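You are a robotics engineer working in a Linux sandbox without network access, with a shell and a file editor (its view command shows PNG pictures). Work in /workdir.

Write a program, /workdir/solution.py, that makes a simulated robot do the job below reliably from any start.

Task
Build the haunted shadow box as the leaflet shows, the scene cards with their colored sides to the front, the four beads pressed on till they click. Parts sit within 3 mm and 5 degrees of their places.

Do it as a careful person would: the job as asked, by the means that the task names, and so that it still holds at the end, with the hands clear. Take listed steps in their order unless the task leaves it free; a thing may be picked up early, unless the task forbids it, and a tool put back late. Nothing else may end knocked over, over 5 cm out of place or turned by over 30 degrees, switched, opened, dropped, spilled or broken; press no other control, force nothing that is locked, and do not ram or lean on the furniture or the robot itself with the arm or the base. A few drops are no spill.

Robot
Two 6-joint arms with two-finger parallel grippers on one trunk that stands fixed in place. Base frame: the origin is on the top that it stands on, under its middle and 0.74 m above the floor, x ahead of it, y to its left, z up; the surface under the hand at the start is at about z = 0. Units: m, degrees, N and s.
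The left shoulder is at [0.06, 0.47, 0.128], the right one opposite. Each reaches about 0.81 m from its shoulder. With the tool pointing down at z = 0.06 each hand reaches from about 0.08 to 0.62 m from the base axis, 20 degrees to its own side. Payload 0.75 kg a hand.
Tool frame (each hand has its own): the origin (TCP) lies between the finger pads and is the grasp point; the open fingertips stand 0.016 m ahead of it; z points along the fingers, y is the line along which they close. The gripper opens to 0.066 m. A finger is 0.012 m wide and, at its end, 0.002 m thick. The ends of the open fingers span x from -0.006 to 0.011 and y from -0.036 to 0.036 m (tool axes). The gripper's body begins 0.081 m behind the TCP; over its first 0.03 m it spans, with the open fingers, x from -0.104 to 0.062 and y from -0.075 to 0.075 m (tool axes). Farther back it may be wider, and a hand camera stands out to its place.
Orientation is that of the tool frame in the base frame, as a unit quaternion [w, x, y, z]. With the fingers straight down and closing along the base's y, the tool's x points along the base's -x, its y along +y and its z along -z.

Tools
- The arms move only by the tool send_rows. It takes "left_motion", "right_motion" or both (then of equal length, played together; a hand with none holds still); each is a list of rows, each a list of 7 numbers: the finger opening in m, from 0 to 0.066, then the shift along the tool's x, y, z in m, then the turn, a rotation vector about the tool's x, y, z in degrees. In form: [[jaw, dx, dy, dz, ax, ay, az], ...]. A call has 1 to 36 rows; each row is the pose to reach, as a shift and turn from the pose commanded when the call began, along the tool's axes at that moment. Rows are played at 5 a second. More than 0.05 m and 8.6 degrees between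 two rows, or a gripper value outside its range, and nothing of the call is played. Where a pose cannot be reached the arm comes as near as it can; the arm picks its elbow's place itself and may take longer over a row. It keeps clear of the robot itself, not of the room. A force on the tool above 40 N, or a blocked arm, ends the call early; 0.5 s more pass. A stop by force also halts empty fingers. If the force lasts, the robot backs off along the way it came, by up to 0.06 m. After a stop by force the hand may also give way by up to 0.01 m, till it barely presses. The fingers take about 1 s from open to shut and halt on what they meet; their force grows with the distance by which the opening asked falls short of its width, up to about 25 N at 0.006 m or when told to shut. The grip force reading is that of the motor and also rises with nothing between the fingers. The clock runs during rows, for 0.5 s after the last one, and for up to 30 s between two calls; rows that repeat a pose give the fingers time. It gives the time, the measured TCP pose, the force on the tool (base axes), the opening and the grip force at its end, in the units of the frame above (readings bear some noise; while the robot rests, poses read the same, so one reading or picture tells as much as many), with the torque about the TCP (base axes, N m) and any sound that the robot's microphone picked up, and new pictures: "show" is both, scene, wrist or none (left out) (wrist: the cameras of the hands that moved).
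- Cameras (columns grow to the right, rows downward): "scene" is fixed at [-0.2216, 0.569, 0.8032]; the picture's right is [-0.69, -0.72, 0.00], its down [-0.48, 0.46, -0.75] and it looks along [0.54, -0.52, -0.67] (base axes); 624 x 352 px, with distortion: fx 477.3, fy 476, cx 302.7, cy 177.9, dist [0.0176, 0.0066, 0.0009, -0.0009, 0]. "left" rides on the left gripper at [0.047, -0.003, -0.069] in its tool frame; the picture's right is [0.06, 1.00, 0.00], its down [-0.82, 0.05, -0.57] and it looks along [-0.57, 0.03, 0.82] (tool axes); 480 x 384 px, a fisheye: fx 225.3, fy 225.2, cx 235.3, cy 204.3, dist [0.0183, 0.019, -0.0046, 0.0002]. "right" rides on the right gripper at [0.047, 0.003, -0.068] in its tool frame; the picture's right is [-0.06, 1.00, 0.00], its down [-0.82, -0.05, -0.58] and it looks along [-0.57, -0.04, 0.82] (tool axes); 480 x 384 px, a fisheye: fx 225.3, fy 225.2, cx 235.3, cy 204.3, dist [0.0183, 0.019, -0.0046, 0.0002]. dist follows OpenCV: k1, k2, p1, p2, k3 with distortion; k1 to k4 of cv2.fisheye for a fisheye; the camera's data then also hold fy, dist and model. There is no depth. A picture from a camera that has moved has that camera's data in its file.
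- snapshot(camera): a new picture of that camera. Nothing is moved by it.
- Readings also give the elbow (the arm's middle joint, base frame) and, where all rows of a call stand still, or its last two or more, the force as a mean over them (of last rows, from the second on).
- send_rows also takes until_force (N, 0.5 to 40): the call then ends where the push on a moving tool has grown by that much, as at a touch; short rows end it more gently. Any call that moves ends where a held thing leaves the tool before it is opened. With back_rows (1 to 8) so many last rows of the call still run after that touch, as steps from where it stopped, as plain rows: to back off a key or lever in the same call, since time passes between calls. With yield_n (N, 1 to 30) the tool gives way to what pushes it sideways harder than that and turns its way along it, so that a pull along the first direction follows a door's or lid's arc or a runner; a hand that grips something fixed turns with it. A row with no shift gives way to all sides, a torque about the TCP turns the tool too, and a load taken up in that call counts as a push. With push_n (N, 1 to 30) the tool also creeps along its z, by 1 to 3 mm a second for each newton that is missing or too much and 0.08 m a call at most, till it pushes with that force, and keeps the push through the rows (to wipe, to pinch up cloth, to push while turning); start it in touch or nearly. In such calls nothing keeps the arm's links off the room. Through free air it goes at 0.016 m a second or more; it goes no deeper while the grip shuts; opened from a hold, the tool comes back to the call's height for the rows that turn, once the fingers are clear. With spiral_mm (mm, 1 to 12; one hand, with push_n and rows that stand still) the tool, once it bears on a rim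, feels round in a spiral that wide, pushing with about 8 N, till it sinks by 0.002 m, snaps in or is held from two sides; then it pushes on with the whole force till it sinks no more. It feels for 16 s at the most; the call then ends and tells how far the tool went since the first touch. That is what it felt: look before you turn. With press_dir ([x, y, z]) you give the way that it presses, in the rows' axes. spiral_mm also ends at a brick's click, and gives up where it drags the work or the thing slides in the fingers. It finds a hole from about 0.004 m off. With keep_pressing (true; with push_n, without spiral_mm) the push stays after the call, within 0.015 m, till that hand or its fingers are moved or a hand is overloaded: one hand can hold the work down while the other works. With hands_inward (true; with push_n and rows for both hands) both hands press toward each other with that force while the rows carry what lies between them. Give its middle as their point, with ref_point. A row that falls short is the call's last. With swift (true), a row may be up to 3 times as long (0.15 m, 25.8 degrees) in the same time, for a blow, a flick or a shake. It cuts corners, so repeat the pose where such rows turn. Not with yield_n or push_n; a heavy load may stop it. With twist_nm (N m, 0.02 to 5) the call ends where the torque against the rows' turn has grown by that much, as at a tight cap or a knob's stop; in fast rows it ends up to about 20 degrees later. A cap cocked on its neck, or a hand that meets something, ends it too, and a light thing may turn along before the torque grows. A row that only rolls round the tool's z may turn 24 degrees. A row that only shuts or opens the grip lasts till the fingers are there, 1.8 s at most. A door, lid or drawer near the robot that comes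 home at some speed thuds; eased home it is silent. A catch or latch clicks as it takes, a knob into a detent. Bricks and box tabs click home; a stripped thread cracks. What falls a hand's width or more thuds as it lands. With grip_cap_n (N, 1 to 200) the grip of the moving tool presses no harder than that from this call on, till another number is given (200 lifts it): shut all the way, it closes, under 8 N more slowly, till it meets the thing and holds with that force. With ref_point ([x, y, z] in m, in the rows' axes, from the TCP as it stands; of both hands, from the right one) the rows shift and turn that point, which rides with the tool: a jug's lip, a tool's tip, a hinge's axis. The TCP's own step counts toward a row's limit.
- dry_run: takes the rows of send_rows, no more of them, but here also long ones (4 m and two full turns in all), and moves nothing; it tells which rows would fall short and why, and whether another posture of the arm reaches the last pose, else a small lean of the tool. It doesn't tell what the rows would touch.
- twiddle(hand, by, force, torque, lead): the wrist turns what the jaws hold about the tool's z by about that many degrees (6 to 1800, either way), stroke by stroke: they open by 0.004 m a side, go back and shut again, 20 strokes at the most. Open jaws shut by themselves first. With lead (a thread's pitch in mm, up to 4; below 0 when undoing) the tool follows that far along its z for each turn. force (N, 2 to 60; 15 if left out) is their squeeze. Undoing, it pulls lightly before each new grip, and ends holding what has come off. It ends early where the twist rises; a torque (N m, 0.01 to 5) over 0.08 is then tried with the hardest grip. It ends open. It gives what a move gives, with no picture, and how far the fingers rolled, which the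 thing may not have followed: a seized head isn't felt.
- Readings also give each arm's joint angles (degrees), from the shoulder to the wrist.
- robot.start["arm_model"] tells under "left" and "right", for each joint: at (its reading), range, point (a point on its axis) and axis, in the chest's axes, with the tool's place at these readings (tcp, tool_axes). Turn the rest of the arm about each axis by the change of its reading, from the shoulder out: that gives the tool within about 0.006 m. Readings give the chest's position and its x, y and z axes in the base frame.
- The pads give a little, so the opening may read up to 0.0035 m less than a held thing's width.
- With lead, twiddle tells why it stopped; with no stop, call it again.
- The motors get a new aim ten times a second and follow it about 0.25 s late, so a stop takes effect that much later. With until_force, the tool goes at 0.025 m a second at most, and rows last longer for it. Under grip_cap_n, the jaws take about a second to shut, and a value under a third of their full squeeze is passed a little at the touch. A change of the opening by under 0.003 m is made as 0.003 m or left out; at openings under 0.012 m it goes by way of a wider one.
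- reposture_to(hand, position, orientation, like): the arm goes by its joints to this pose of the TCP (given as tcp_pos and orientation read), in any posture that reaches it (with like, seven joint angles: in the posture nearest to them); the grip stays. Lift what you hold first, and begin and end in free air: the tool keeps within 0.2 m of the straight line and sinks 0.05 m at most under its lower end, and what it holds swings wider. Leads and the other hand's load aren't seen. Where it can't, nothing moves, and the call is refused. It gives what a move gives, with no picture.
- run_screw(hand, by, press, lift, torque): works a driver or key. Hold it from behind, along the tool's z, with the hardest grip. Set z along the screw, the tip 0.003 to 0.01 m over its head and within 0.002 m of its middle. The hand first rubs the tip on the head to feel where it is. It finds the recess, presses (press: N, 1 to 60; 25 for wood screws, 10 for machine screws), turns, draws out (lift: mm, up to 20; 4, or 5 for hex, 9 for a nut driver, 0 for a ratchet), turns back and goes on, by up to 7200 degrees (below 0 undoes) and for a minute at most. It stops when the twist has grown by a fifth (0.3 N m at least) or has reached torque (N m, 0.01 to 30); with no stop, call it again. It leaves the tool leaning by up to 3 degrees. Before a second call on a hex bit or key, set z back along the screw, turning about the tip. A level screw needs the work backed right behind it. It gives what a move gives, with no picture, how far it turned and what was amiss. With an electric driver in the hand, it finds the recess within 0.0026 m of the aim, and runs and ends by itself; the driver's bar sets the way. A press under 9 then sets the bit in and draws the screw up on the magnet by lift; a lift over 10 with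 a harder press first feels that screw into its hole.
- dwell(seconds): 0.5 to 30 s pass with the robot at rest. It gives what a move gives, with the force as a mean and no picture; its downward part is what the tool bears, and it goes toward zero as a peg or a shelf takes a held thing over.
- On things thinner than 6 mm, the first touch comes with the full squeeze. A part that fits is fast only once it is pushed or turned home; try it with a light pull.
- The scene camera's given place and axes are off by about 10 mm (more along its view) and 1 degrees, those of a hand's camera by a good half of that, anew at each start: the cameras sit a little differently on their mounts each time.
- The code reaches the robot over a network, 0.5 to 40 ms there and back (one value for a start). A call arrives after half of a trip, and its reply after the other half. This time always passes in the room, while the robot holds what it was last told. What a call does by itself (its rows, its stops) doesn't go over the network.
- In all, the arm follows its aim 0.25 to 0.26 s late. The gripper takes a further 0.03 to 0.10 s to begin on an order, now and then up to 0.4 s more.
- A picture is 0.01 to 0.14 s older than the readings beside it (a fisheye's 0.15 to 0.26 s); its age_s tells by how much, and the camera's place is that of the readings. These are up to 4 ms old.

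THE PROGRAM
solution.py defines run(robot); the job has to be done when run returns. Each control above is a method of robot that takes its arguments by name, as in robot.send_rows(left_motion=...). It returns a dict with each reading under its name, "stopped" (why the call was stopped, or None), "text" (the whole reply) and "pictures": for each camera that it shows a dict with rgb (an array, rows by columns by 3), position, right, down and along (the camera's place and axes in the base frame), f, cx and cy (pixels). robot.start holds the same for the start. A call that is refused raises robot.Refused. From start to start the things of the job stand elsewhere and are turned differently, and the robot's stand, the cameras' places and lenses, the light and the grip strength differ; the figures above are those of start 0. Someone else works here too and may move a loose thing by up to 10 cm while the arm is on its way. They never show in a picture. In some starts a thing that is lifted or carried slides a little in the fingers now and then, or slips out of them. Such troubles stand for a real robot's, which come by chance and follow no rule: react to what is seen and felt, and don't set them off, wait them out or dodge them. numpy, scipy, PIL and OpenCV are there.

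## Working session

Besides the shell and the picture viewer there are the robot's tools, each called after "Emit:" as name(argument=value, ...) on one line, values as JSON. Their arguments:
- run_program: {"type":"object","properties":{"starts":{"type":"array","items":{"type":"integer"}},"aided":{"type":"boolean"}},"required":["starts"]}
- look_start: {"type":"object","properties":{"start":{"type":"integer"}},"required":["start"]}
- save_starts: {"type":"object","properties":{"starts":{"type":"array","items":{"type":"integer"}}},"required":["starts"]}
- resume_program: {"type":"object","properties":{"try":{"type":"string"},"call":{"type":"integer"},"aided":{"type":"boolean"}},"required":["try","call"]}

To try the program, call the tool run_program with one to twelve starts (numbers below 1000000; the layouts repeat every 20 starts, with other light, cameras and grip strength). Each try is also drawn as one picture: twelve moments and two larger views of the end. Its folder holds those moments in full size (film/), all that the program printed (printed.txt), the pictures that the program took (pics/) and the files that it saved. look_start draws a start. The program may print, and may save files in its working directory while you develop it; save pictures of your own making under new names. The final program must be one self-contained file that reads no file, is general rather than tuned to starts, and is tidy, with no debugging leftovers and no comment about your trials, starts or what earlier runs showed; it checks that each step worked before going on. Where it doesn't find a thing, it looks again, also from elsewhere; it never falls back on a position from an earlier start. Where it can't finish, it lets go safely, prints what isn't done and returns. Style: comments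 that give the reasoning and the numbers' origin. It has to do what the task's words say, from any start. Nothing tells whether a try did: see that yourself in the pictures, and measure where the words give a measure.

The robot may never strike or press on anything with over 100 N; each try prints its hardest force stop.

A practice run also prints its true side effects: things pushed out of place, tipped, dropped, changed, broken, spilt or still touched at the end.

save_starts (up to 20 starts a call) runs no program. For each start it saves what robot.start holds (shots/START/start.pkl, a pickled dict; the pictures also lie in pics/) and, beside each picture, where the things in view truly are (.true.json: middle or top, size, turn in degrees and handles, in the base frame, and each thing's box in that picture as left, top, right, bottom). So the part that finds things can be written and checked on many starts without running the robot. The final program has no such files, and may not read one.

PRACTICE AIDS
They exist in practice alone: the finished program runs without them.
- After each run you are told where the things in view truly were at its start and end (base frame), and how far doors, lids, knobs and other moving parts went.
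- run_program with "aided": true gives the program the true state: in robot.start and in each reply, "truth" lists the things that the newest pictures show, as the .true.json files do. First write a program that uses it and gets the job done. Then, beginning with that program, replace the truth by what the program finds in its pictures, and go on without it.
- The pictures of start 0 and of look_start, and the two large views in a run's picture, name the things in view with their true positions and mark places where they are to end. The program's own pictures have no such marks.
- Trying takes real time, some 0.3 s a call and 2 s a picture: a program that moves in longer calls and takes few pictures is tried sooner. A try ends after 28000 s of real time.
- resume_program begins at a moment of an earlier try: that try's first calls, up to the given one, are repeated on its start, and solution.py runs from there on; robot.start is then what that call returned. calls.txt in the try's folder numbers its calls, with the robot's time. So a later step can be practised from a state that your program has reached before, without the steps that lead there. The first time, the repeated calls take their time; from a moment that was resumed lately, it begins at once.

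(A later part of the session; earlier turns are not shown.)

```bash
cd /workdir; ls; wc -l dev/*.py dev/head.txt solution.py
```

```text
dev
pics
runs
shots
solution.py
start0
v
    49 dev/a_geom.py
   148 dev/b_shape.py
     8 dev/build.py
   177 dev/c_parts.py
   387 dev/d_vision.py
    68 dev/devv.py
    17 dev/driver.py
   297 dev/e_arm.py
     4 dev/ed.py
   307 dev/f_world.py
   269 dev/g_plan.py
   449 dev/h_job.py
    65 dev/harness.py
   156 dev/lib.py
    27 dev/t_a.py
     8 dev/t_b.py
    32 dev/t_base.py
    29 dev/t_bias.py
    15 dev/t_c.py
     7 dev/t_fig.py
    19 dev/t_fine.py
    34 dev/t_finger.py
    15 dev/t_held.py
    10 dev/t_hull.py
    11 dev/t_insp.py
    10 dev/t_leaf.py
    26 dev/t_leaf2.py
    12 dev/t_moved.py
    20 dev/t_paint.py
    24 dev/t_plan.py
     8 dev/t_pump.py
    50 dev/t_rack.py
    17 dev/t_sag.py
     7 dev/t_sheet.py
    23 dev/t_slide.py
    25 dev/t_ten.py
    37 dev/t_tray.py
    19 dev/t_tray2.py
    23 dev/t_true.py
    43 dev/t_wall.py
    24 dev/t_why.py
     8 dev/t_zoom.py
     9 dev/head.txt
  2075 solution.py
  5068 total
```

```bash
cd /workdir; cat dev/h_job.py
```

```text
from contextlib import suppress
from g_plan import *

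# How far a part may have slid in the fingers (tool axes): a little, or a lot.
SLIDES = np.array([(5, 0.3, 5, 1.5, 7, 1.5), (9, 0.3, 9, 2, 35, 2)])


class Job:
    def __init__(self, robot):
        self.world = World(robot)
        self.plan = Planner(self.world)
        self.eyes, self.watch, self.to_do = [], None, list(self.world.parts)

    # ---- Moving about

    def travel(self, arm, goal, jaw=None, wary=False):
        """Go to joint readings by a free route. A wary arm looks whether the base still stands where it stood
        before it dips below the pins near it."""
        if jaw is not None:
            arm.jaw = jaw
        if arm.adrift:
            arm.anchor_command()
        path = self.plan.route(arm, goal)
        if path is None and self.plan.route(arm, goal, partner=False) is not None:
            self.park(arm.other)
            path = self.plan.route(arm, goal)
        if path is None:
            raise Setback(f"there is no free route for the {arm.name} arm")
        arm.nudge, path = np.eye(4), np.vstack([arm.q, path])
        if wary:
            zone, hand = Hulls(box((-205, -200, 0), (205, 200, PIN_TOP + 5))).moved(self.world.base.local), arm.load()
            entry = next((k for k, q in enumerate(path) if arm.body(q, hand).gap(zone) < 0), 0)
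            if entry > 2:
                self.go_along(arm, np.vstack([arm.q, self.plan.rows(arm, path[:entry])]))
                self.look([arm], self.world.base)
                path = np.vstack([arm.q, self.plan.rows(arm, path[entry - 1:])])
        self.go_along(arm, path)

    @staticmethod
    def go_along(arm, path):
        try:
            arm.follow(path[1:])
        except Setback:
            reached = np.abs(path - arm.q).max(1).argmin()
            arm.retreat = [arm.true_pose(q) for q in path[max(reached - 3, 0):max(reached, 1)][::-1]]
            raise

    def park(self, arm):
        goal = np.array([-20 * arm.side, -14, 95, 0, 90, np.clip(arm.q[5], -90, 90)])
        if np.abs(goal - arm.q)[:5].max() > 5:
            self.travel(arm, goal)

    def make_room(self, arm, qs, hand):
        """Park the other arm if it is in the way of these postures."""
        other = arm.other.body(arm.other.q, arm.other.load())
        if min(arm.body(q, hand).gap(other) for q in qs) < SAFE_GAP:
            self.park(arm.other)

    @staticmethod
    def withdraw(arm):
        poses, arm.retreat = arm.retreat, []
        if poses:
            arm.move(*poses, step=9, free=False)

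    # ---- Looking

    def survey(self):
        """Find the three boards. The different turns of the hands bring out the arms' flaws."""
        w, seen = self.world, []
        for arm, place, heading, lean, boards in (
                (w.left, (340, 230, 270), 0, 10, [w.rack]), (w.right, (330, -300, 260), 0, 5, [w.tray]),
                (w.right, (330, -300, 190), 60, 0, [w.tray]), (w.right, (320, -120, 230), 70, 10, [w.base]),
                (w.left, (320, 200, 220), -80, 0, [w.rack]), (w.left, (320, 30, 240), -40, 25, [w.base]),
                (w.left, (250, 130, 210), -120, 0, [w.base, w.rack]), (w.right, (250, -200, 200), -40, 0, [w.base, w.tray])):
            outward = turn(lean * unit(np.cross(place - arm.shoulder, Z)))
            goal = arm.solve(arm.leaning(pose(place, outward @ turn(heading * Z) @ DOWN)))
            self.make_room(arm, [goal], arm.hand_hulls(OPEN))
            self.travel(arm, goal, OPEN)
            views = w.views(arm)
            seen += [board for board in boards if w.look(views, board)]
        for board in w.boards:
            if board not in seen:
                self.find_board(board)
        w.room = Hulls.join([room_hulls(), leaflet_hulls(min(w.rack.local[0, 3] + 155, w.tray.local[0, 3] + 170))])

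    def overlook(self, point, eyes):
        """A free hand's view of a place from high up, from another side than before."""
        free = [arm for arm in self.world.arms if not arm.held]
        for arm in sorted(free, key=lambda a: norm(a.shoulder - point)):
            points = point + np.array([(x, y, 0) for x in (-60, 0, 60) for y in (-60, 0, 60)])
            self.park(arm.other)
            goal = self.plan.vantage(arm, points, ranges=(320,), elevations=(55, 70, 85), taken=eyes)
            if goal is not None:
                self.travel(arm, goal, OPEN)
                eyes.append(arm.camera.world()[:3, 3])
                return self.world.views(arm)
        return []

    def find_board(self, board):
        eyes, middle = [], board.local[:3, 3] + DECK * Z
        for aside in (0 * X, 0 * X, 70 * Y, -70 * Y, -70 * X):
            views = self.overlook(middle + aside, eyes)
            fit = views and self.world.look(views, board)
            if fit and fit.support()[1] > 100:
                return
        raise Setback(f"the {board.name} cannot be found")

    def look(self, viewers, board=None, part=None, wider=()):
        """Look at a board and a part. If the board has moved, the plans that rest on it are off."""
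        before = board and board.local
        fit = self.world.look(self.world.views(*viewers), board, part, wider)
        if fit is None:
            self.recover()
            self.find_board(board)
        if fit is None or board and norm(twist_of(inverse(before) @ board.local) * [1, 1, 1, 2, 2, 2]) > 7:
            raise Setback(f"the {board.name} has moved")
        return fit

    def shown(self, fit, part):
        return fit.support(part)[0] > 0.5 and colour_match(fit.views, part, self.world.scene) > 0.2

    def find(self, part):
        """Search for a part from above, first round where it was last, and make sure of it from near by."""
        w, eyes, last = self.world, [], apply(part.world(), part.shape.at.mean(0)) * [1, 1, 0] + BOARD * Z
        for aside in (0 * X, 0 * X, -130 * X, 150 * Y, -150 * Y, 0 * X):
            views = self.overlook(last + aside, eyes)
            if views and w.look(views) and w.search(views, part, last + aside, 140):
                part.lost, arm = False, views[0].arm
                goal = self.plan.vantage(arm, apply(part.world(), part.shape.at[::len(part.shape.at) // 20]), taken=eyes[-1:])
                if goal is not None:
                    self.travel(arm, goal)
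                if self.shown(self.look([arm], None, part, [4 * part.doubt]), part):
                    return
                part.lost = True
        raise Setback(f"the {part.name} cannot be found")

    def check_hold(self, arm, viewers, board):
        """See how the part sits in the fingers. True if it has slid."""
        part, before = arm.held, arm.pinch.local
        part.doubt = part.doubt + variances(IN_HAND / 3 + arm.grip.swivel / 2)
        fit = self.look(viewers, board, part, [variances(slide + 2 * arm.grip.swivel) for slide in SLIDES])
        if arm.opening < EMPTY or not self.shown(fit, part):
            raise Setback(f"the {part.name} is not seen in the fingers")
        part.doubt = fit.covariance[-6:, -6:]
        print("slid", twist_of(inverse(before) @ arm.pinch.local))
        return norm(twist_of(inverse(before) @ arm.pinch.local)) > 4

    # ---- Taking parts

    def close_on(self, arm, part, grip):
        """From in front of a part, go in and shut the fingers on it."""
        tool = part.world() @ grip.tool
        arm.retreat = [arm.here()]
        arm.move(back(tool, 25), step=12, jaw=grip.jaw, rest=2)
        arm.settle(back(tool, 25), PAD, within=1.0)
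        arm.move(tool, step=7)
        arm.settle(tool, PAD, within=0.9, tries=3)
        arm.set_jaw(0)
        print("grip", part.name, arm.opening, grip.width, arm.reply[arm.name + "_gripper_force"])
        # The pads give, so the opening reads up to 2 mm less than the part's width.
        if not -3 < arm.opening - grip.width < 1.5 or arm.opening < EMPTY:
            arm.set_jaw(grip.jaw)
            raise Setback(f"the fingers missed the {part.name}")
        # The fingers centre the part and turn it square to their pads.
        slide = twist_of(inverse(pose(PAD)) @ inverse(arm.here()) @ tool @ pose(PAD)) * [1, 0, 1, 0.5, 1, 0]
        arm.pinch.local = pose(PAD) @ twist(slide)
        part.parent, part.local, part.doubt = arm.pinch, inverse(grip.tool @ pose(PAD)), variances(IN_HAND + grip.swivel)
        arm.held, arm.grip, arm.retreat = part, grip, []

    def stand_off(self, arm, tool):
        """Joint readings in front of a grip from which the open hand sees the part."""
        obstacles, hand = self.plan.obstacles(), arm.hand_hulls(OPEN)
        for distance in (60, 75, 90, 110):
            q = quick_joints(arm, back(tool, distance), 0)
            if q is not None and arm.body(q, hand).gap(obstacles) > 12:
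                return q
        return arm.solve(back(tool, 60))

    def pick(self, part):
        _, arm, grip, _ = self.plan.first_grip(part)
        if grip is None:
            raise Setback(f"there is no way to take the {part.name}")
        tool = part.world() @ grip.tool
        goal = self.stand_off(arm, tool)
        self.make_room(arm, [goal, arm.solve(tool)], arm.hand_hulls(OPEN))
        self.travel(arm, goal, OPEN)
        before = part.local
        if not self.shown(self.look([arm], part.parent, part, [9 * part.doubt]), part):
            part.local, part.lost = before, True
            raise Setback(f"the {part.name} is not where it was")
        way = self.plan.way_out(part)
        self.close_on(arm, part, grip)
        arm.move(way[1] @ inverse(way[0]) @ arm.here(), step=5, free=False)

    def hand_over(self, giver, at, grip):
        taker, part = giver.other, giver.held
        goal = giver.solve(at @ giver.grasp())
        self.make_room(giver, [goal], giver.load())
        self.travel(giver, goal)
        self.travel(taker, taker.solve(back(part.world() @ grip.tool, 70)), OPEN)
        if self.check_hold(giver, [taker, giver], None):
            raise Setback(f"the {part.name} has slid in the fingers")
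        self.close_on(taker, part, grip)
        giver.held, giver.retreat = None, [back(giver.here(), 50)]
        giver.set_jaw(min(giver.grip.jaw + 6, OPEN))
        self.withdraw(giver)

    # ---- Seating parts

    def offset(self, part, angle=0):
        """Where the part's tip is from where it belongs, and how the part is turned, in the seat's axes."""
        seat = self.world.base.world() @ part.seat @ pose(part.tip, turn(angle * Z))
        return twist_of(inverse(seat) @ part.world() @ pose(part.tip))

    def misfit(self, part):
        """How far the part is off its seat sideways and upward, and how far it is turned."""
        offset = min((self.offset(part, angle) for angle in part.turns), key=lambda o: abs(o[5]))
        return norm(offset[:2]), offset[2], norm(offset[3:5 if len(part.turns) > 1 else 6])

    def aim(self, arm, angle, shift, tilt=(0, 0, 0)):
        """The tool's pose that puts the held part's tip at a shift from where it belongs."""
        part = arm.held
        seat = self.world.base.world() @ part.seat @ pose(rotation=turn(angle * Z))
        return seat @ pose(part.tip + shift, turn(tilt)) @ pose(-part.tip) @ arm.grasp()

    def bring(self, arm):
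        """Carry the held part to just over its seat, with the other hand's camera watching."""
        w, part, watcher = self.world, arm.held, arm.other
        _, angle, gate = self.plan.seating(arm, part, arm.grasp(), arm.grip.jaw)
        way = lambda k: self.plan.way_in(part, angle, gate)[k] @ arm.grasp()
        qs = [arm.solve(way(k)) for k in range(3)] + [arm.solve(back(way(2), 45))]
        bodies = [arm.body(q, arm.load()) for q in qs]
        saved, arm.tool.local = arm.here(), way(1)
        low = part.shape.at[part.shape.at[:, 2] < part.tip[2] + 14]
        low = apply(part.world(), part.tip + (low - part.tip) * 1.1 - 3 * Z)[::max(1, len(low) // 30)]
        goal = self.plan.vantage(watcher, low, bodies, taken=self.eyes)
        arm.tool.local = saved
        self.make_room(arm, qs, arm.load())
        self.travel(arm, qs[0], wary=True)
        viewers = [arm]
        if goal is not None:
            self.travel(watcher, goal, OPEN, wary=True)
            viewers = [watcher, arm]
            self.eyes.append(watcher.camera.world()[:3, 3])
        if self.check_hold(arm, viewers, w.base):
            self.eyes = self.eyes[:-1]
            raise Setback(f"the {part.name} has slid in the fingers")
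        arm.settle(way(0), apply(inverse(arm.grasp()), part.tip), within=1.2, tries=3)
        arm.retreat = [way(1), way(0)]
        arm.move(way(1), step=5)
        return angle, viewers

    def tap_in(self, arm, angle, viewers):
        """Lower the part past its rim. The arm scatters by about as much as a tenon has play, and a part that
        bears on the rim doesn't slide, so it is lifted and tried anew, on a spiral of places."""
        part = arm.held
        for k in range(12):
            if k % 4 == 0 and (k or part.play < 1):
                arm.move(self.aim(arm, angle, (part.depth + 5) * Z), step=3, free=False)
                self.check_hold(arm, viewers, self.world.base)
            aside = 0.4 * np.sqrt(k) * turn(137.5 * k * Z) @ Y
            aim = lambda sunk, tilt=(0, 0, 0): self.aim(arm, angle, aside + (part.depth - sunk) * Z, tilt)
            sunk = lambda: part.depth - self.offset(part, angle)[2]
            arm.move(aim(-3), step=3, free=False)
            arm.settle(aim(-3), apply(inverse(arm.grasp()), part.tip), within=0.6 * part.play, tries=3)
            print("hover", self.offset(part, angle))
            arm.move(aim(4.5), step=2, free=False)
            print("probe", self.offset(part, angle))
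            if 1 < sunk() < 3.2:
                # It has caught where the taper ends; rocking frees it.
                arm.move(aim(4.5, (1.5, 1, 0.7)), aim(5, (-1.5, -1, -0.7)), aim(5.5), step=3, free=False)
                print("rocked", self.offset(part, angle))
            if sunk() >= 3.2:
                return
        raise Setback(f"the {part.name} does not go in")

    def seat(self, arm):
        w, part = self.world, arm.held
        angle, viewers = self.bring(arm)
        snaps = arm.snaps
        self.tap_in(arm, angle, viewers)
        # A part that catches turns in the fingers unfelt, so a long way down is begun with a look.
        for height in [part.depth - 10] * (part.depth - part.drop > 30) + [part.drop - 1] * 2:
            arm.move(self.aim(arm, angle, height * Z), step=5, free=False)
            self.check_hold(arm, viewers, w.base)
            aside, high, turned = self.misfit(part)
            print("seen", self.offset(part, angle))
            if aside > 2 + part.play or high > part.depth - 3.5 or turned > 5:
                raise Setback(f"the {part.name} has caught on the way in")
            if high < part.drop + 2.5:
                break
        arm.relax()
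        arm.retreat = [back(arm.here(), 45)]
        arm.set_jaw(arm.grip.jaw)
        arm.held, part.parent, part.local, part.clicked = None, w.base, part.seat @ pose(rotation=turn(angle * Z)), arm.snaps > snaps
        self.withdraw(arm)
        self.check_seat(part, viewers)

    def check_seat(self, part, viewers):
        """Look at a part that has been let go, from elsewhere if these hands see too little of it."""
        part.doubt, eyes = variances([0.7, 0.7, 1.5, 1, 1, 1]), []
        wider = [variances([2, 2, 3 + part.drop / 2, 3, 3, 2])]
        for _ in range(3):
            before = part.local
            fit = self.look(viewers, self.world.base, part, wider)
            print("end", self.offset(part), fit.support(part), colour_match(fit.views, part, self.world.scene))
            if self.shown(fit, part) and fit.support(part)[1] >= 12:
                self.watch = viewers[-1]
                return
            part.local, arm = before, viewers[0]
            eyes.append(arm.camera.world()[:3, 3])
            goal = self.plan.vantage(arm, apply(part.world(), part.shape.at[part.shape.at[:, 2] > 10][::3]),
                                     [arm.other.body(arm.other.q, arm.other.load())], taken=eyes)
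            if goal is not None:
                self.travel(arm, goal, OPEN)
        part.lost = True
        raise Setback(f"the {part.name} is not in its place")

    def push_home(self, part):
        """Push on a part with the shut fingertips: a bead, harder each time, until it clicks."""
        arm, tool, point = self.plan.pusher(part, self.watch)
        over = lambda height: pose(height * Z) @ part.world() @ tool
        goal = arm.solve(over(25))
        self.make_room(arm, [goal], arm.hand_hulls(OPEN))
        self.travel(arm, goal, 0)
        arm.retreat, snaps = [over(25)], arm.snaps
        arm.move(over(5), step=7)
        arm.settle(over(5), point, within=0.8, tries=3)
        home = over(-self.misfit(part)[1])
        arm.move(home, step=3, free=False)
        for force in (16, 23, 30) if isinstance(part, Bead) else (6,):
            arm.press(home, point, -force * Z)
            print("press", force, twist_of(inverse(home @ pose(point)) @ arm.here() @ pose(point)), arm.reply[arm.name + "_ft_force"])
            part.clicked = arm.snaps > snaps
            if part.clicked:
                break
        self.withdraw(arm)
        part.local = part.seat.copy()
        if not part.clicked:
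            arm.set_jaw(OPEN)
            self.check_seat(part, [arm])

    # ---- The job

    def recover(self):
        """After a setback: notice a part that has left the fingers, and get the hands into free air."""
        for arm in self.world.arms:
            if arm.held:
                arm.set_jaw(0)
                if arm.opening < EMPTY:
                    part, arm.held = arm.held, None
                    part.hang(None)
                    part.local[2, 3], part.lost = 0, True
            self.withdraw(arm)

    def advance(self, part):
        """Do the next thing that a part needs. False if it needs nothing more."""
        arm = next((arm for arm in self.world.arms if arm.held is part), None)
        aside, high, turned = self.misfit(part)
        entered = part.parent is self.world.base and aside < 2.5 and turned < 4.5 and high < part.depth - 3
        if part.lost:
            self.find(part)
        elif arm:
            change = self.plan.next_hand(arm)
            self.hand_over(arm, *change) if change else self.seat(arm)
        elif not entered or high > 2.3 and part.crown is None:
            self.pick(part)
        elif high > 2.3 and not isinstance(part, Bead) or isinstance(part, Bead) and not part.clicked:
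            self.push_home(part)
        else:
            part.local = part.seat.copy()
            return False
        return True

    def persist(self, name, step, *arguments):
        """Repeat a step until it has nothing left to do, and take stock after each setback."""
        troubled = False
        for _ in range(20):
            try:
                if troubled:
                    self.recover()
                troubled = False
                if not step(*arguments):
                    return
            except Setback as setback:
                print(f"{name}: {setback}")
                troubled = True
        raise Setback(f"{name}: given up")

    def prepare(self):
        for arm in self.world.arms:
            arm.anchor_command()
            arm.find_camera()
        self.persist("survey", self.survey)

    def install(self, part):
        self.eyes = []
        self.persist(part.name, self.advance, part)
        self.to_do.remove(part)

    def inspect(self):
        """Look the finished box over from well away, from the front and from behind, since later work may have
        disturbed a bead or a figure. The hands stay there."""
        w = self.world
        near = Hulls(box((-165, -160, 0), (165, 160, 240))).moved(w.base.local)
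        for arm, x in ((w.right, 90), (w.left, -90)):
            points = apply(w.base.local, [(x, y, 55) for y in range(-60, 61, 20)])
            goal = self.plan.vantage(arm, points, [near, arm.other.body(arm.other.q, arm.other.load())], (240, 280, 320), (30, 45))
            self.park(arm) if goal is None else self.travel(arm, goal, OPEN)
        fit = self.look(w.arms, w.base)
        self.to_do = [part for part in w.beads + w.figures if fit.support(part)[1] >= 20 and fit.support(part)[0] < 0.3]
        for part in list(self.to_do):
            part.lost = True
            self.install(part)

    def set_down(self, arm):
        """Let go of a part just over a free patch of the table."""
        tool = self.plan.resting_place(arm)
        self.travel(arm, arm.solve(pose(40 * Z) @ tool))
        arm.move(tool, step=5, free=False)
        arm.retreat = [back(tool, 45)]
        arm.set_jaw(arm.grip.jaw)
        arm.held.hang(None)
        arm.held = None
        self.withdraw(arm)

    def let_go(self):
        for arm in sorted(self.world.arms, key=lambda arm: arm.held is not None):
            if arm.held:
                self.set_down(arm)
            self.park(arm)

    def build(self):
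        self.prepare()
        for part in self.world.parts:
            self.install(part)
        self.persist("inspection", self.inspect)


def run(robot):
    job = Job(robot)
    try:
        job.build()
    except Setback as setback:
        print(setback)
        with suppress(Setback):
            job.recover()
            job.persist("letting go", job.let_go)
    print("Not done: " + ", ".join(part.name for part in job.to_do) if job.to_do else "The shadow box is built.")
```

```bash
cd /workdir; cat dev/g_plan.py
```

```text
from f_world import *

SAFE_GAP = 16  # a moving arm strays up to about 10 mm from its path
SAFE_HEIGHT = 165  # over the pins, wherever the base may have been moved to
CHANGE_COST = 7  # a change of hands is as unwelcome as a squeeze through 2 mm of room


def ease(t):
    t = np.clip(t, 0, 1)
    return t * t * (3 - 2 * t)


def back(tool, distance):
    return tool @ pose(-distance * Z)


def quick_joints(arm, tool, margin=3):
    """Joint readings good enough for planning, or None if the pose is out of reach."""
    if not within_limits(joints(arm.shoulder, tool), -12):
        return None
    q = arm.solve(tool, 2)
    return q if within_limits(q, margin) else None


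class Planner:
    """Chooses grips, viewpoints and routes that the arms can reach and that keep clear of everything."""

    def __init__(self, world):
        self.world, self.known = world, {}

    def obstacles(self, *without):
        loose = [n for n in self.world.boards + self.world.parts if n not in without and all(n is not a.held for a in self.world.arms)]
        return Hulls.join([self.world.room] + [n.shape.hulls.moved(n.world()) for n in loose])

    def strain(self, arm, tools, hand, obstacles):
        """What it costs to take these tool poses in turn: infinite if one is out of reach or touches something."""
        qs = []
        for tool in tools:
            qs.append(quick_joints(arm, tool))
            if qs[-1] is None or abs(qs[-1][5] - qs[0][5]) > 90:
                return np.inf
        gap = min(arm.body(q, hand).gap(obstacles) for q in qs)
        if gap < 1.5:
            return np.inf
        room = np.minimum(np.array(qs) - JOINT_LOW, JOINT_HIGH - np.array(qs)).min(0)
        return (5 / gap) ** 2 + (6 / room.min()) ** 2 + (12 / room[2]) ** 2

    def way_out(self, part):
        """The poses through which a part leaves its place."""
        rise = 22 if isinstance(part, (Wall, Card, Figure)) else 15
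        return [part.world(), pose(rise * Z) @ part.world()]

    def pick_strain(self, arm, part, grip):
        tool = part.world() @ grip.tool
        tools = [back(tool, 60), back(tool, 25)] + [p @ grip.tool for p in self.way_out(part)]
        return self.strain(arm, tools, arm.hand_hulls(grip.jaw), self.obstacles(part))

    def way_in(self, part, angle, gate):
        """The poses through which a part comes to its seat: a gate in free air, just over the rim, and home."""
        seat = self.world.base.world() @ part.seat
        return [seat @ pose(lift, turn(angle * Z)) for lift in ((part.depth + 5) * Z + gate, (part.depth + 5) * Z, part.drop * Z)]

    def seating(self, arm, part, tool, jaw):
        """The best turn and gate for seating a part held with the tool at that pose in its frame, and the cost."""
        obstacles, hand, best = self.obstacles(part), arm.hand_hulls(jaw), (np.inf, None, None)
        for angle in part.turns:
            for gate in part.gates:
                way = self.way_in(part, angle, gate)
                cost = self.strain(arm, [p @ tool for p in way] + [back(way[-1] @ tool, 40)], hand, obstacles)
                if cost < best[0]:
                    gap = part.shape.hulls.moved(way[0]).gap(obstacles)
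                    best = min(best, (cost + (5 / max(gap, 0.1)) ** 2, angle, gate), key=lambda b: b[0])
        return best

    def round_seating(self, arm, part, grip):
        """The cost of seating with a grip. Grips that differ only by a turn of a round part are seated alike."""
        key = (arm, *np.round(grip.tool[2], 3)) if len(part.turns) > 1 else (arm, grip)
            self.known[key] = self.seating(arm, part, grip.tool, grip.jaw)[0] if grip.tool[2, 2] < 0 else np.inf

    def seatable(self, arm, part):
        """The grips with which an arm can seat a part, the best first."""
        if arm not in self.known:
            costs = [(grip.cost + self.round_seating(arm, part, grip), grip) for grip in part.grips]
            self.known[arm] = sorted((c for c in costs if c[0] < np.inf), key=lambda c: c[0])
        return self.known[arm]

    def meeting(self, giver, part, tool, jaw, grip):
        """The cost and the pose of a part, held with the tool at that pose in its frame, at which the other
        hand can take it with the grip. The hands come from their own sides; free is a turn about y."""
        taker, obstacles, hand = giver.other, self.obstacles(part), giver.other.hand_hulls(grip.jaw)
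        apart = unit((tool[:3, 3] - HAND * tool[:3, 2] - grip.tool[:3, 3] + HAND * grip.tool[:3, 2]) * giver.side)
        across = unit(np.cross(apart, 0.2 * tool[:3, 0] - tool[:3, 2] - grip.tool[:3, 2]))
        upright = np.array([across, apart, np.cross(across, apart)])
        middle, best = (tool[:3, 3] + grip.tool[:3, 3]) / 2, (np.inf, None)
        for place in ((200, -60, 290), (200, 0, 290), (200, 60, 290), (270, -60, 290), (270, 0, 290), (270, 60, 290)):
            for lean in (0, 25, 50):
                for sway, swing in ((0, 0), (-20, 0), (20, 0), (0, -25), (0, 25)):
                    rotation = turn(swing * Z) @ turn(-lean * Y) @ turn(sway * X) @ upright
                    at = pose(place - rotation @ middle, rotation)
                    if quick_joints(taker, at @ grip.tool) is None:
                        continue
                    strain = self.strain(giver, [at @ tool, back(at @ tool, 40)], giver.hand_hulls(jaw, part, tool), obstacles)
                    if strain < best[0]:
                        held = Hulls.join([obstacles, giver.body(giver.solve(at @ tool, 2), giver.hand_hulls(jaw))])
                        strain += self.strain(taker, [back(at @ grip.tool, 70), at @ grip.tool], hand, held)
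                        best = min(best, (strain, at), key=lambda b: b[0])
        return best

    def handover(self, giver, part, tool, jaw, count):
        """The first of count changes of hands after which a part can be seated: the cost of all, the part's
        pose and the other hand's grip."""
        taker = giver.other
        giving = Hulls.join([giver.hand_hulls(jaw).moved(back(tool, d)) for d in (0, 40)])
        wanted = self.seatable(taker, part) if count == 1 else [(g.cost, g) for g in part.spare_grips]
        for cost, grip in sorted(wanted, key=lambda w: w[0]):
            if min(taker.hand_hulls(grip.jaw).moved(back(grip.tool, d)).gap(giving) for d in (0, 25, 60)) < 6:
                continue
            if count > 1:
                if (taker, grip, count) not in self.known:
                    self.known[taker, grip, count] = self.handover(taker, part, grip.tool, grip.jaw, count - 1)[0]
                cost += self.known[taker, grip, count]
            if cost < np.inf:
                strain, at = self.meeting(giver, part, tool, jaw, grip)
                if at is not None:
                    return cost + strain, at, grip
        return np.inf, None, None

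    def first_grip(self, part):
        """The cost, the arm and the grip with which a part is best taken, and how often it then changes hands."""
        self.known = {}
        picks = sorted(((grip.cost + self.pick_strain(arm, part, grip), arm, grip)
                        for arm in self.world.arms for grip in part.grips + part.spare_grips), key=lambda p: p[0])
        best = (np.inf, None, None, 0)
        for count in (0, 1, 2):
            for cost, arm, grip in picks:
                cost += CHANGE_COST * count
                if cost >= best[0] - 2 * count:
                    break
                cost += self.handover(arm, part, grip.tool, grip.jaw, count)[0] if count else self.round_seating(arm, part, grip)
                best = min(best, (cost, arm, grip, count), key=lambda b: b[0])
        return best

    def next_hand(self, arm):
        """None if the held part is best seated as it is held; else its pose and the other hand's grip for a change."""
        self.known, part, tool = {}, arm.held, arm.grasp()
        best = (self.seating(arm, part, tool, arm.grip.jaw)[0] if tool[2, 2] < 0 else np.inf, None)
        for count in (1, 2):
            if best[0] > (CHANGE_COST + 2) * count:
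                cost, at, grip = self.handover(arm, part, tool, arm.grip.jaw, count)
                best = min(best, (cost + CHANGE_COST * count, (at, grip)), key=lambda b: b[0])
        if best[0] == np.inf:
            raise Setback(f"the {part.name} cannot be seated as it is held")
        return best[1]

    def pusher(self, part, usual):
        """The arm, its pose in the part's frame and the point of its shut fingertips (in the tool's frame) with
        which a part is best pushed down: as upright as can be."""
        obstacles, hand, best = self.obstacles(part), usual.hand_hulls(0), (np.inf,)
        for arm in self.world.arms:
            for heading in range(0, 360, 15):
                for lean in (0, 8, 16, 24, 32, 40, -8, -16, -24, -32, -40):
                    rotation = turn(heading * Z) @ turn(-lean * Y) @ DOWN
                    point = np.array([PAD[0] - 4 * np.sign(np.round(rotation[2, 0], 3)), 0, FINGER[0, 2]])
                    tool = pose(part.crown - rotation @ point, rotation)
                    cost = (lean / 15) ** 2 + (arm is not usual)
                    if cost < best[0]:
                        cost += self.strain(arm, [pose(h * Z) @ part.world() @ tool for h in (-3, 25)], hand, obstacles)
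                        cost += np.abs(joints(arm.shoulder, part.world() @ tool) - arm.q).max() / 200
                        best = min(best, (cost, arm, tool, point), key=lambda b: b[0])
        if best[0] == np.inf:
            raise Setback(f"no fingertip gets at the {part.name}")
        return best[1:]

    def resting_place(self, arm):
        """The tool's pose that brings a held part down to the table, upright if that can be."""
        part, grasp, best = arm.held, arm.grasp(), (np.inf, None)
        obstacles, hand = self.obstacles(), arm.hand_hulls(arm.grip.jaw)
        corners = part.shape.hulls.corners.reshape(-1, 3)
        for lean in (0 * X, 90 * X, -90 * X, 90 * Y, -90 * Y, 180 * X):
            for heading in range(0, 360, 45):
                rotation = turn(heading * Z) @ turn(lean)
                for x, y in ((130, 120), (130, 200), (130, 280), (200, 400), (280, 500), (360, 500)):
                    at = pose((x, arm.side * y, 2 - (corners @ rotation[2]).min()), rotation)
                    if part.shape.hulls.moved(pose(15 * Z) @ at).gap(obstacles) > 12:
                        tools = [pose(40 * Z) @ at @ grasp, at @ grasp, back(at @ grasp, 45)]
                        best = min(best, (self.strain(arm, tools, hand, obstacles), at @ grasp), key=lambda b: b[0])
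            if best[1] is not None:
                return best[1]
        raise Setback(f"there is no free place for the {part.name}")

    def route(self, arm, goal, partner=True):
        """Joint readings, a row each, along an arc to the goal, or None. The arcs differ in how far they lift
        the hand; if none will do, they are bent at random."""
        hand, start, obstacles = arm.load(), arm.q, self.obstacles()
        if partner:
            obstacles = Hulls.join([obstacles, arm.other.body(arm.other.q, arm.other.load())])
        ends = [arm.body(q, hand) for q in (start, goal)]
        ends = [(body.corners[:-2].mean((0, 1)), body.gap(obstacles), body.corners[..., 2].min()) for body in ends]
        t, random, best = np.linspace(0, 1, 61)[:, None], np.random.default_rng(0), (-np.inf, None)
        for trial, lift in enumerate([0, 5, 10, 16, 23, 31, 40] + list(random.uniform(5, 35, 50))):
            delay, bump = min(lift / 70, 0.25), ease(t / 0.4) * ease((1 - t) / 0.4)
            path = start + (goal - start) * ease((t - delay) / (1 - 2 * delay))
            # The shoulder lifts until the upper arm stands upright, then the elbow; the wrist keeps the hand's slant.
            wanted = bump[:, 0] * lift
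            by_shoulder = np.minimum(wanted, 6 * np.logaddexp(0, (path[:, 1] + 4) / 6))
            by_elbow = 1.2 * (wanted - by_shoulder)
            path[:, 1] -= by_shoulder
            path[:, 2] -= by_elbow
            path[:, 4] += (by_shoulder + by_elbow) * np.cos(np.radians(path[:, 3]))
            if trial > 6:
                path += bump * random.normal(size=6) * [12, 8, 15, 15, 15, 25]
            path = np.clip(path, np.minimum(JOINT_LOW + 2, np.minimum(start, goal)), np.maximum(JOINT_HIGH - 2, np.maximum(start, goal)))
            path, spare = self.rows(arm, path), np.inf
            for q in np.vstack([path, (np.vstack([start, path[:-1]]) + path) / 2])[random.permutation(2 * len(path))]:
                body = arm.body(q, hand)
                middle, lowest = body.corners[:-2].mean((0, 1)), body.corners[..., 2].min()
                aside = [norm((middle - end[0])[:2]) for end in ends]
                gap = min([SAFE_GAP] + [end[1] - 2.5 + 0.2 * max(d - 15, 0) for end, d in zip(ends, aside)])
                height = min([SAFE_HEIGHT] + [end[2] - 25 + 0.8 * d for end, d in zip(ends, aside)])
                spare = min(spare, body.gap(obstacles) - gap, max(lowest - height, -2))
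                if spare <= best[0]:
                    break
            best = max(best, (spare, path), key=lambda b: b[0])
            if best[0] >= 0 or trial >= 6 and best[0] >= -2:
                break
        return best[1] if best[0] > -5 else None

    @staticmethod
    def rows(arm, path):
        """Space a path into rows of at most 32 mm and 6.5 degrees that start and end gently."""
        tools = np.array([links(arm.shoulder, q)[0] for q in path])
        shifts = np.linalg.norm(np.diff(tools[:, :3, 3], axis=0), axis=1)
        turns = np.degrees(Rotation.from_matrix(tools[:-1, :3, :3].transpose(0, 2, 1) @ tools[1:, :3, :3]).magnitude())
        length = np.r_[0, np.cumsum(np.max([shifts / 32, turns / 6.5, np.abs(np.diff(path, axis=0)).max(1) / 9], 0) + 1e-6)]
        speed = np.r_[0.25, 0.6, np.ones(int(np.ceil(max(length[-1] - 1.7, 0)))), 0.6, 0.25]
        return np.array([np.interp(np.cumsum(speed) / speed.sum() * length[-1], length, column) for column in path.T]).T

    def vantage(self, arm, points, keep_clear=(), ranges=(130, 170, 220, 280), elevations=(15, 30, 45, 60), taken=()):
        """Joint readings from which an arm's camera sees most of the points, from near by and from another
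        side than the eyes already taken; None if there are none."""
        middle, hand = points.mean(0), arm.hand_hulls(OPEN) if not arm.held else arm.load()
        obstacles = Hulls.join([self.obstacles(), *keep_clear])
        scene = [n for n in self.world.scene if arm.tool not in n.chain()]
        choices = []
        for heading in range(0, 360, 20):
            for elevation in elevations:
                way = turn(heading * Z) @ turn(-elevation * Y) @ X
                fresh = min([1] + [0.3 + norm(np.cross(way, unit(eye - middle))) for eye in taken])
                choices += [(fresh * 200 / (100 + distance), middle + distance * way) for distance in ranges]
        best = (0, None)
        for worth, eye in sorted(choices, key=lambda c: -c[0]):
            if worth <= best[0]:
                break
            seen = None
            for roll in (0, 40, -40, 80, -80, 180):
                # The fingers fill the picture's lower half, so the points go 20 degrees above its middle.
                sight = unit(middle - eye)
                right = unit(np.cross(Z, sight))
                axes = np.array([right, np.cross(sight, right), sight]).T @ turn(roll * Z) @ turn(-20 * X)
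                q = quick_joints(arm, pose(eye, axes) @ inverse(arm.camera.local), 6)
                if q is None:
                    continue
                seen = 1 - hidden(points, eye, scene).mean() if seen is None else seen
                value = worth * seen ** 2 - 0.0006 * np.abs(q - arm.q).max()
                if value > best[0] and arm.body(q, hand).gap(obstacles) > SAFE_GAP + 4:
                    best = (value, q)
        return best[1]
```

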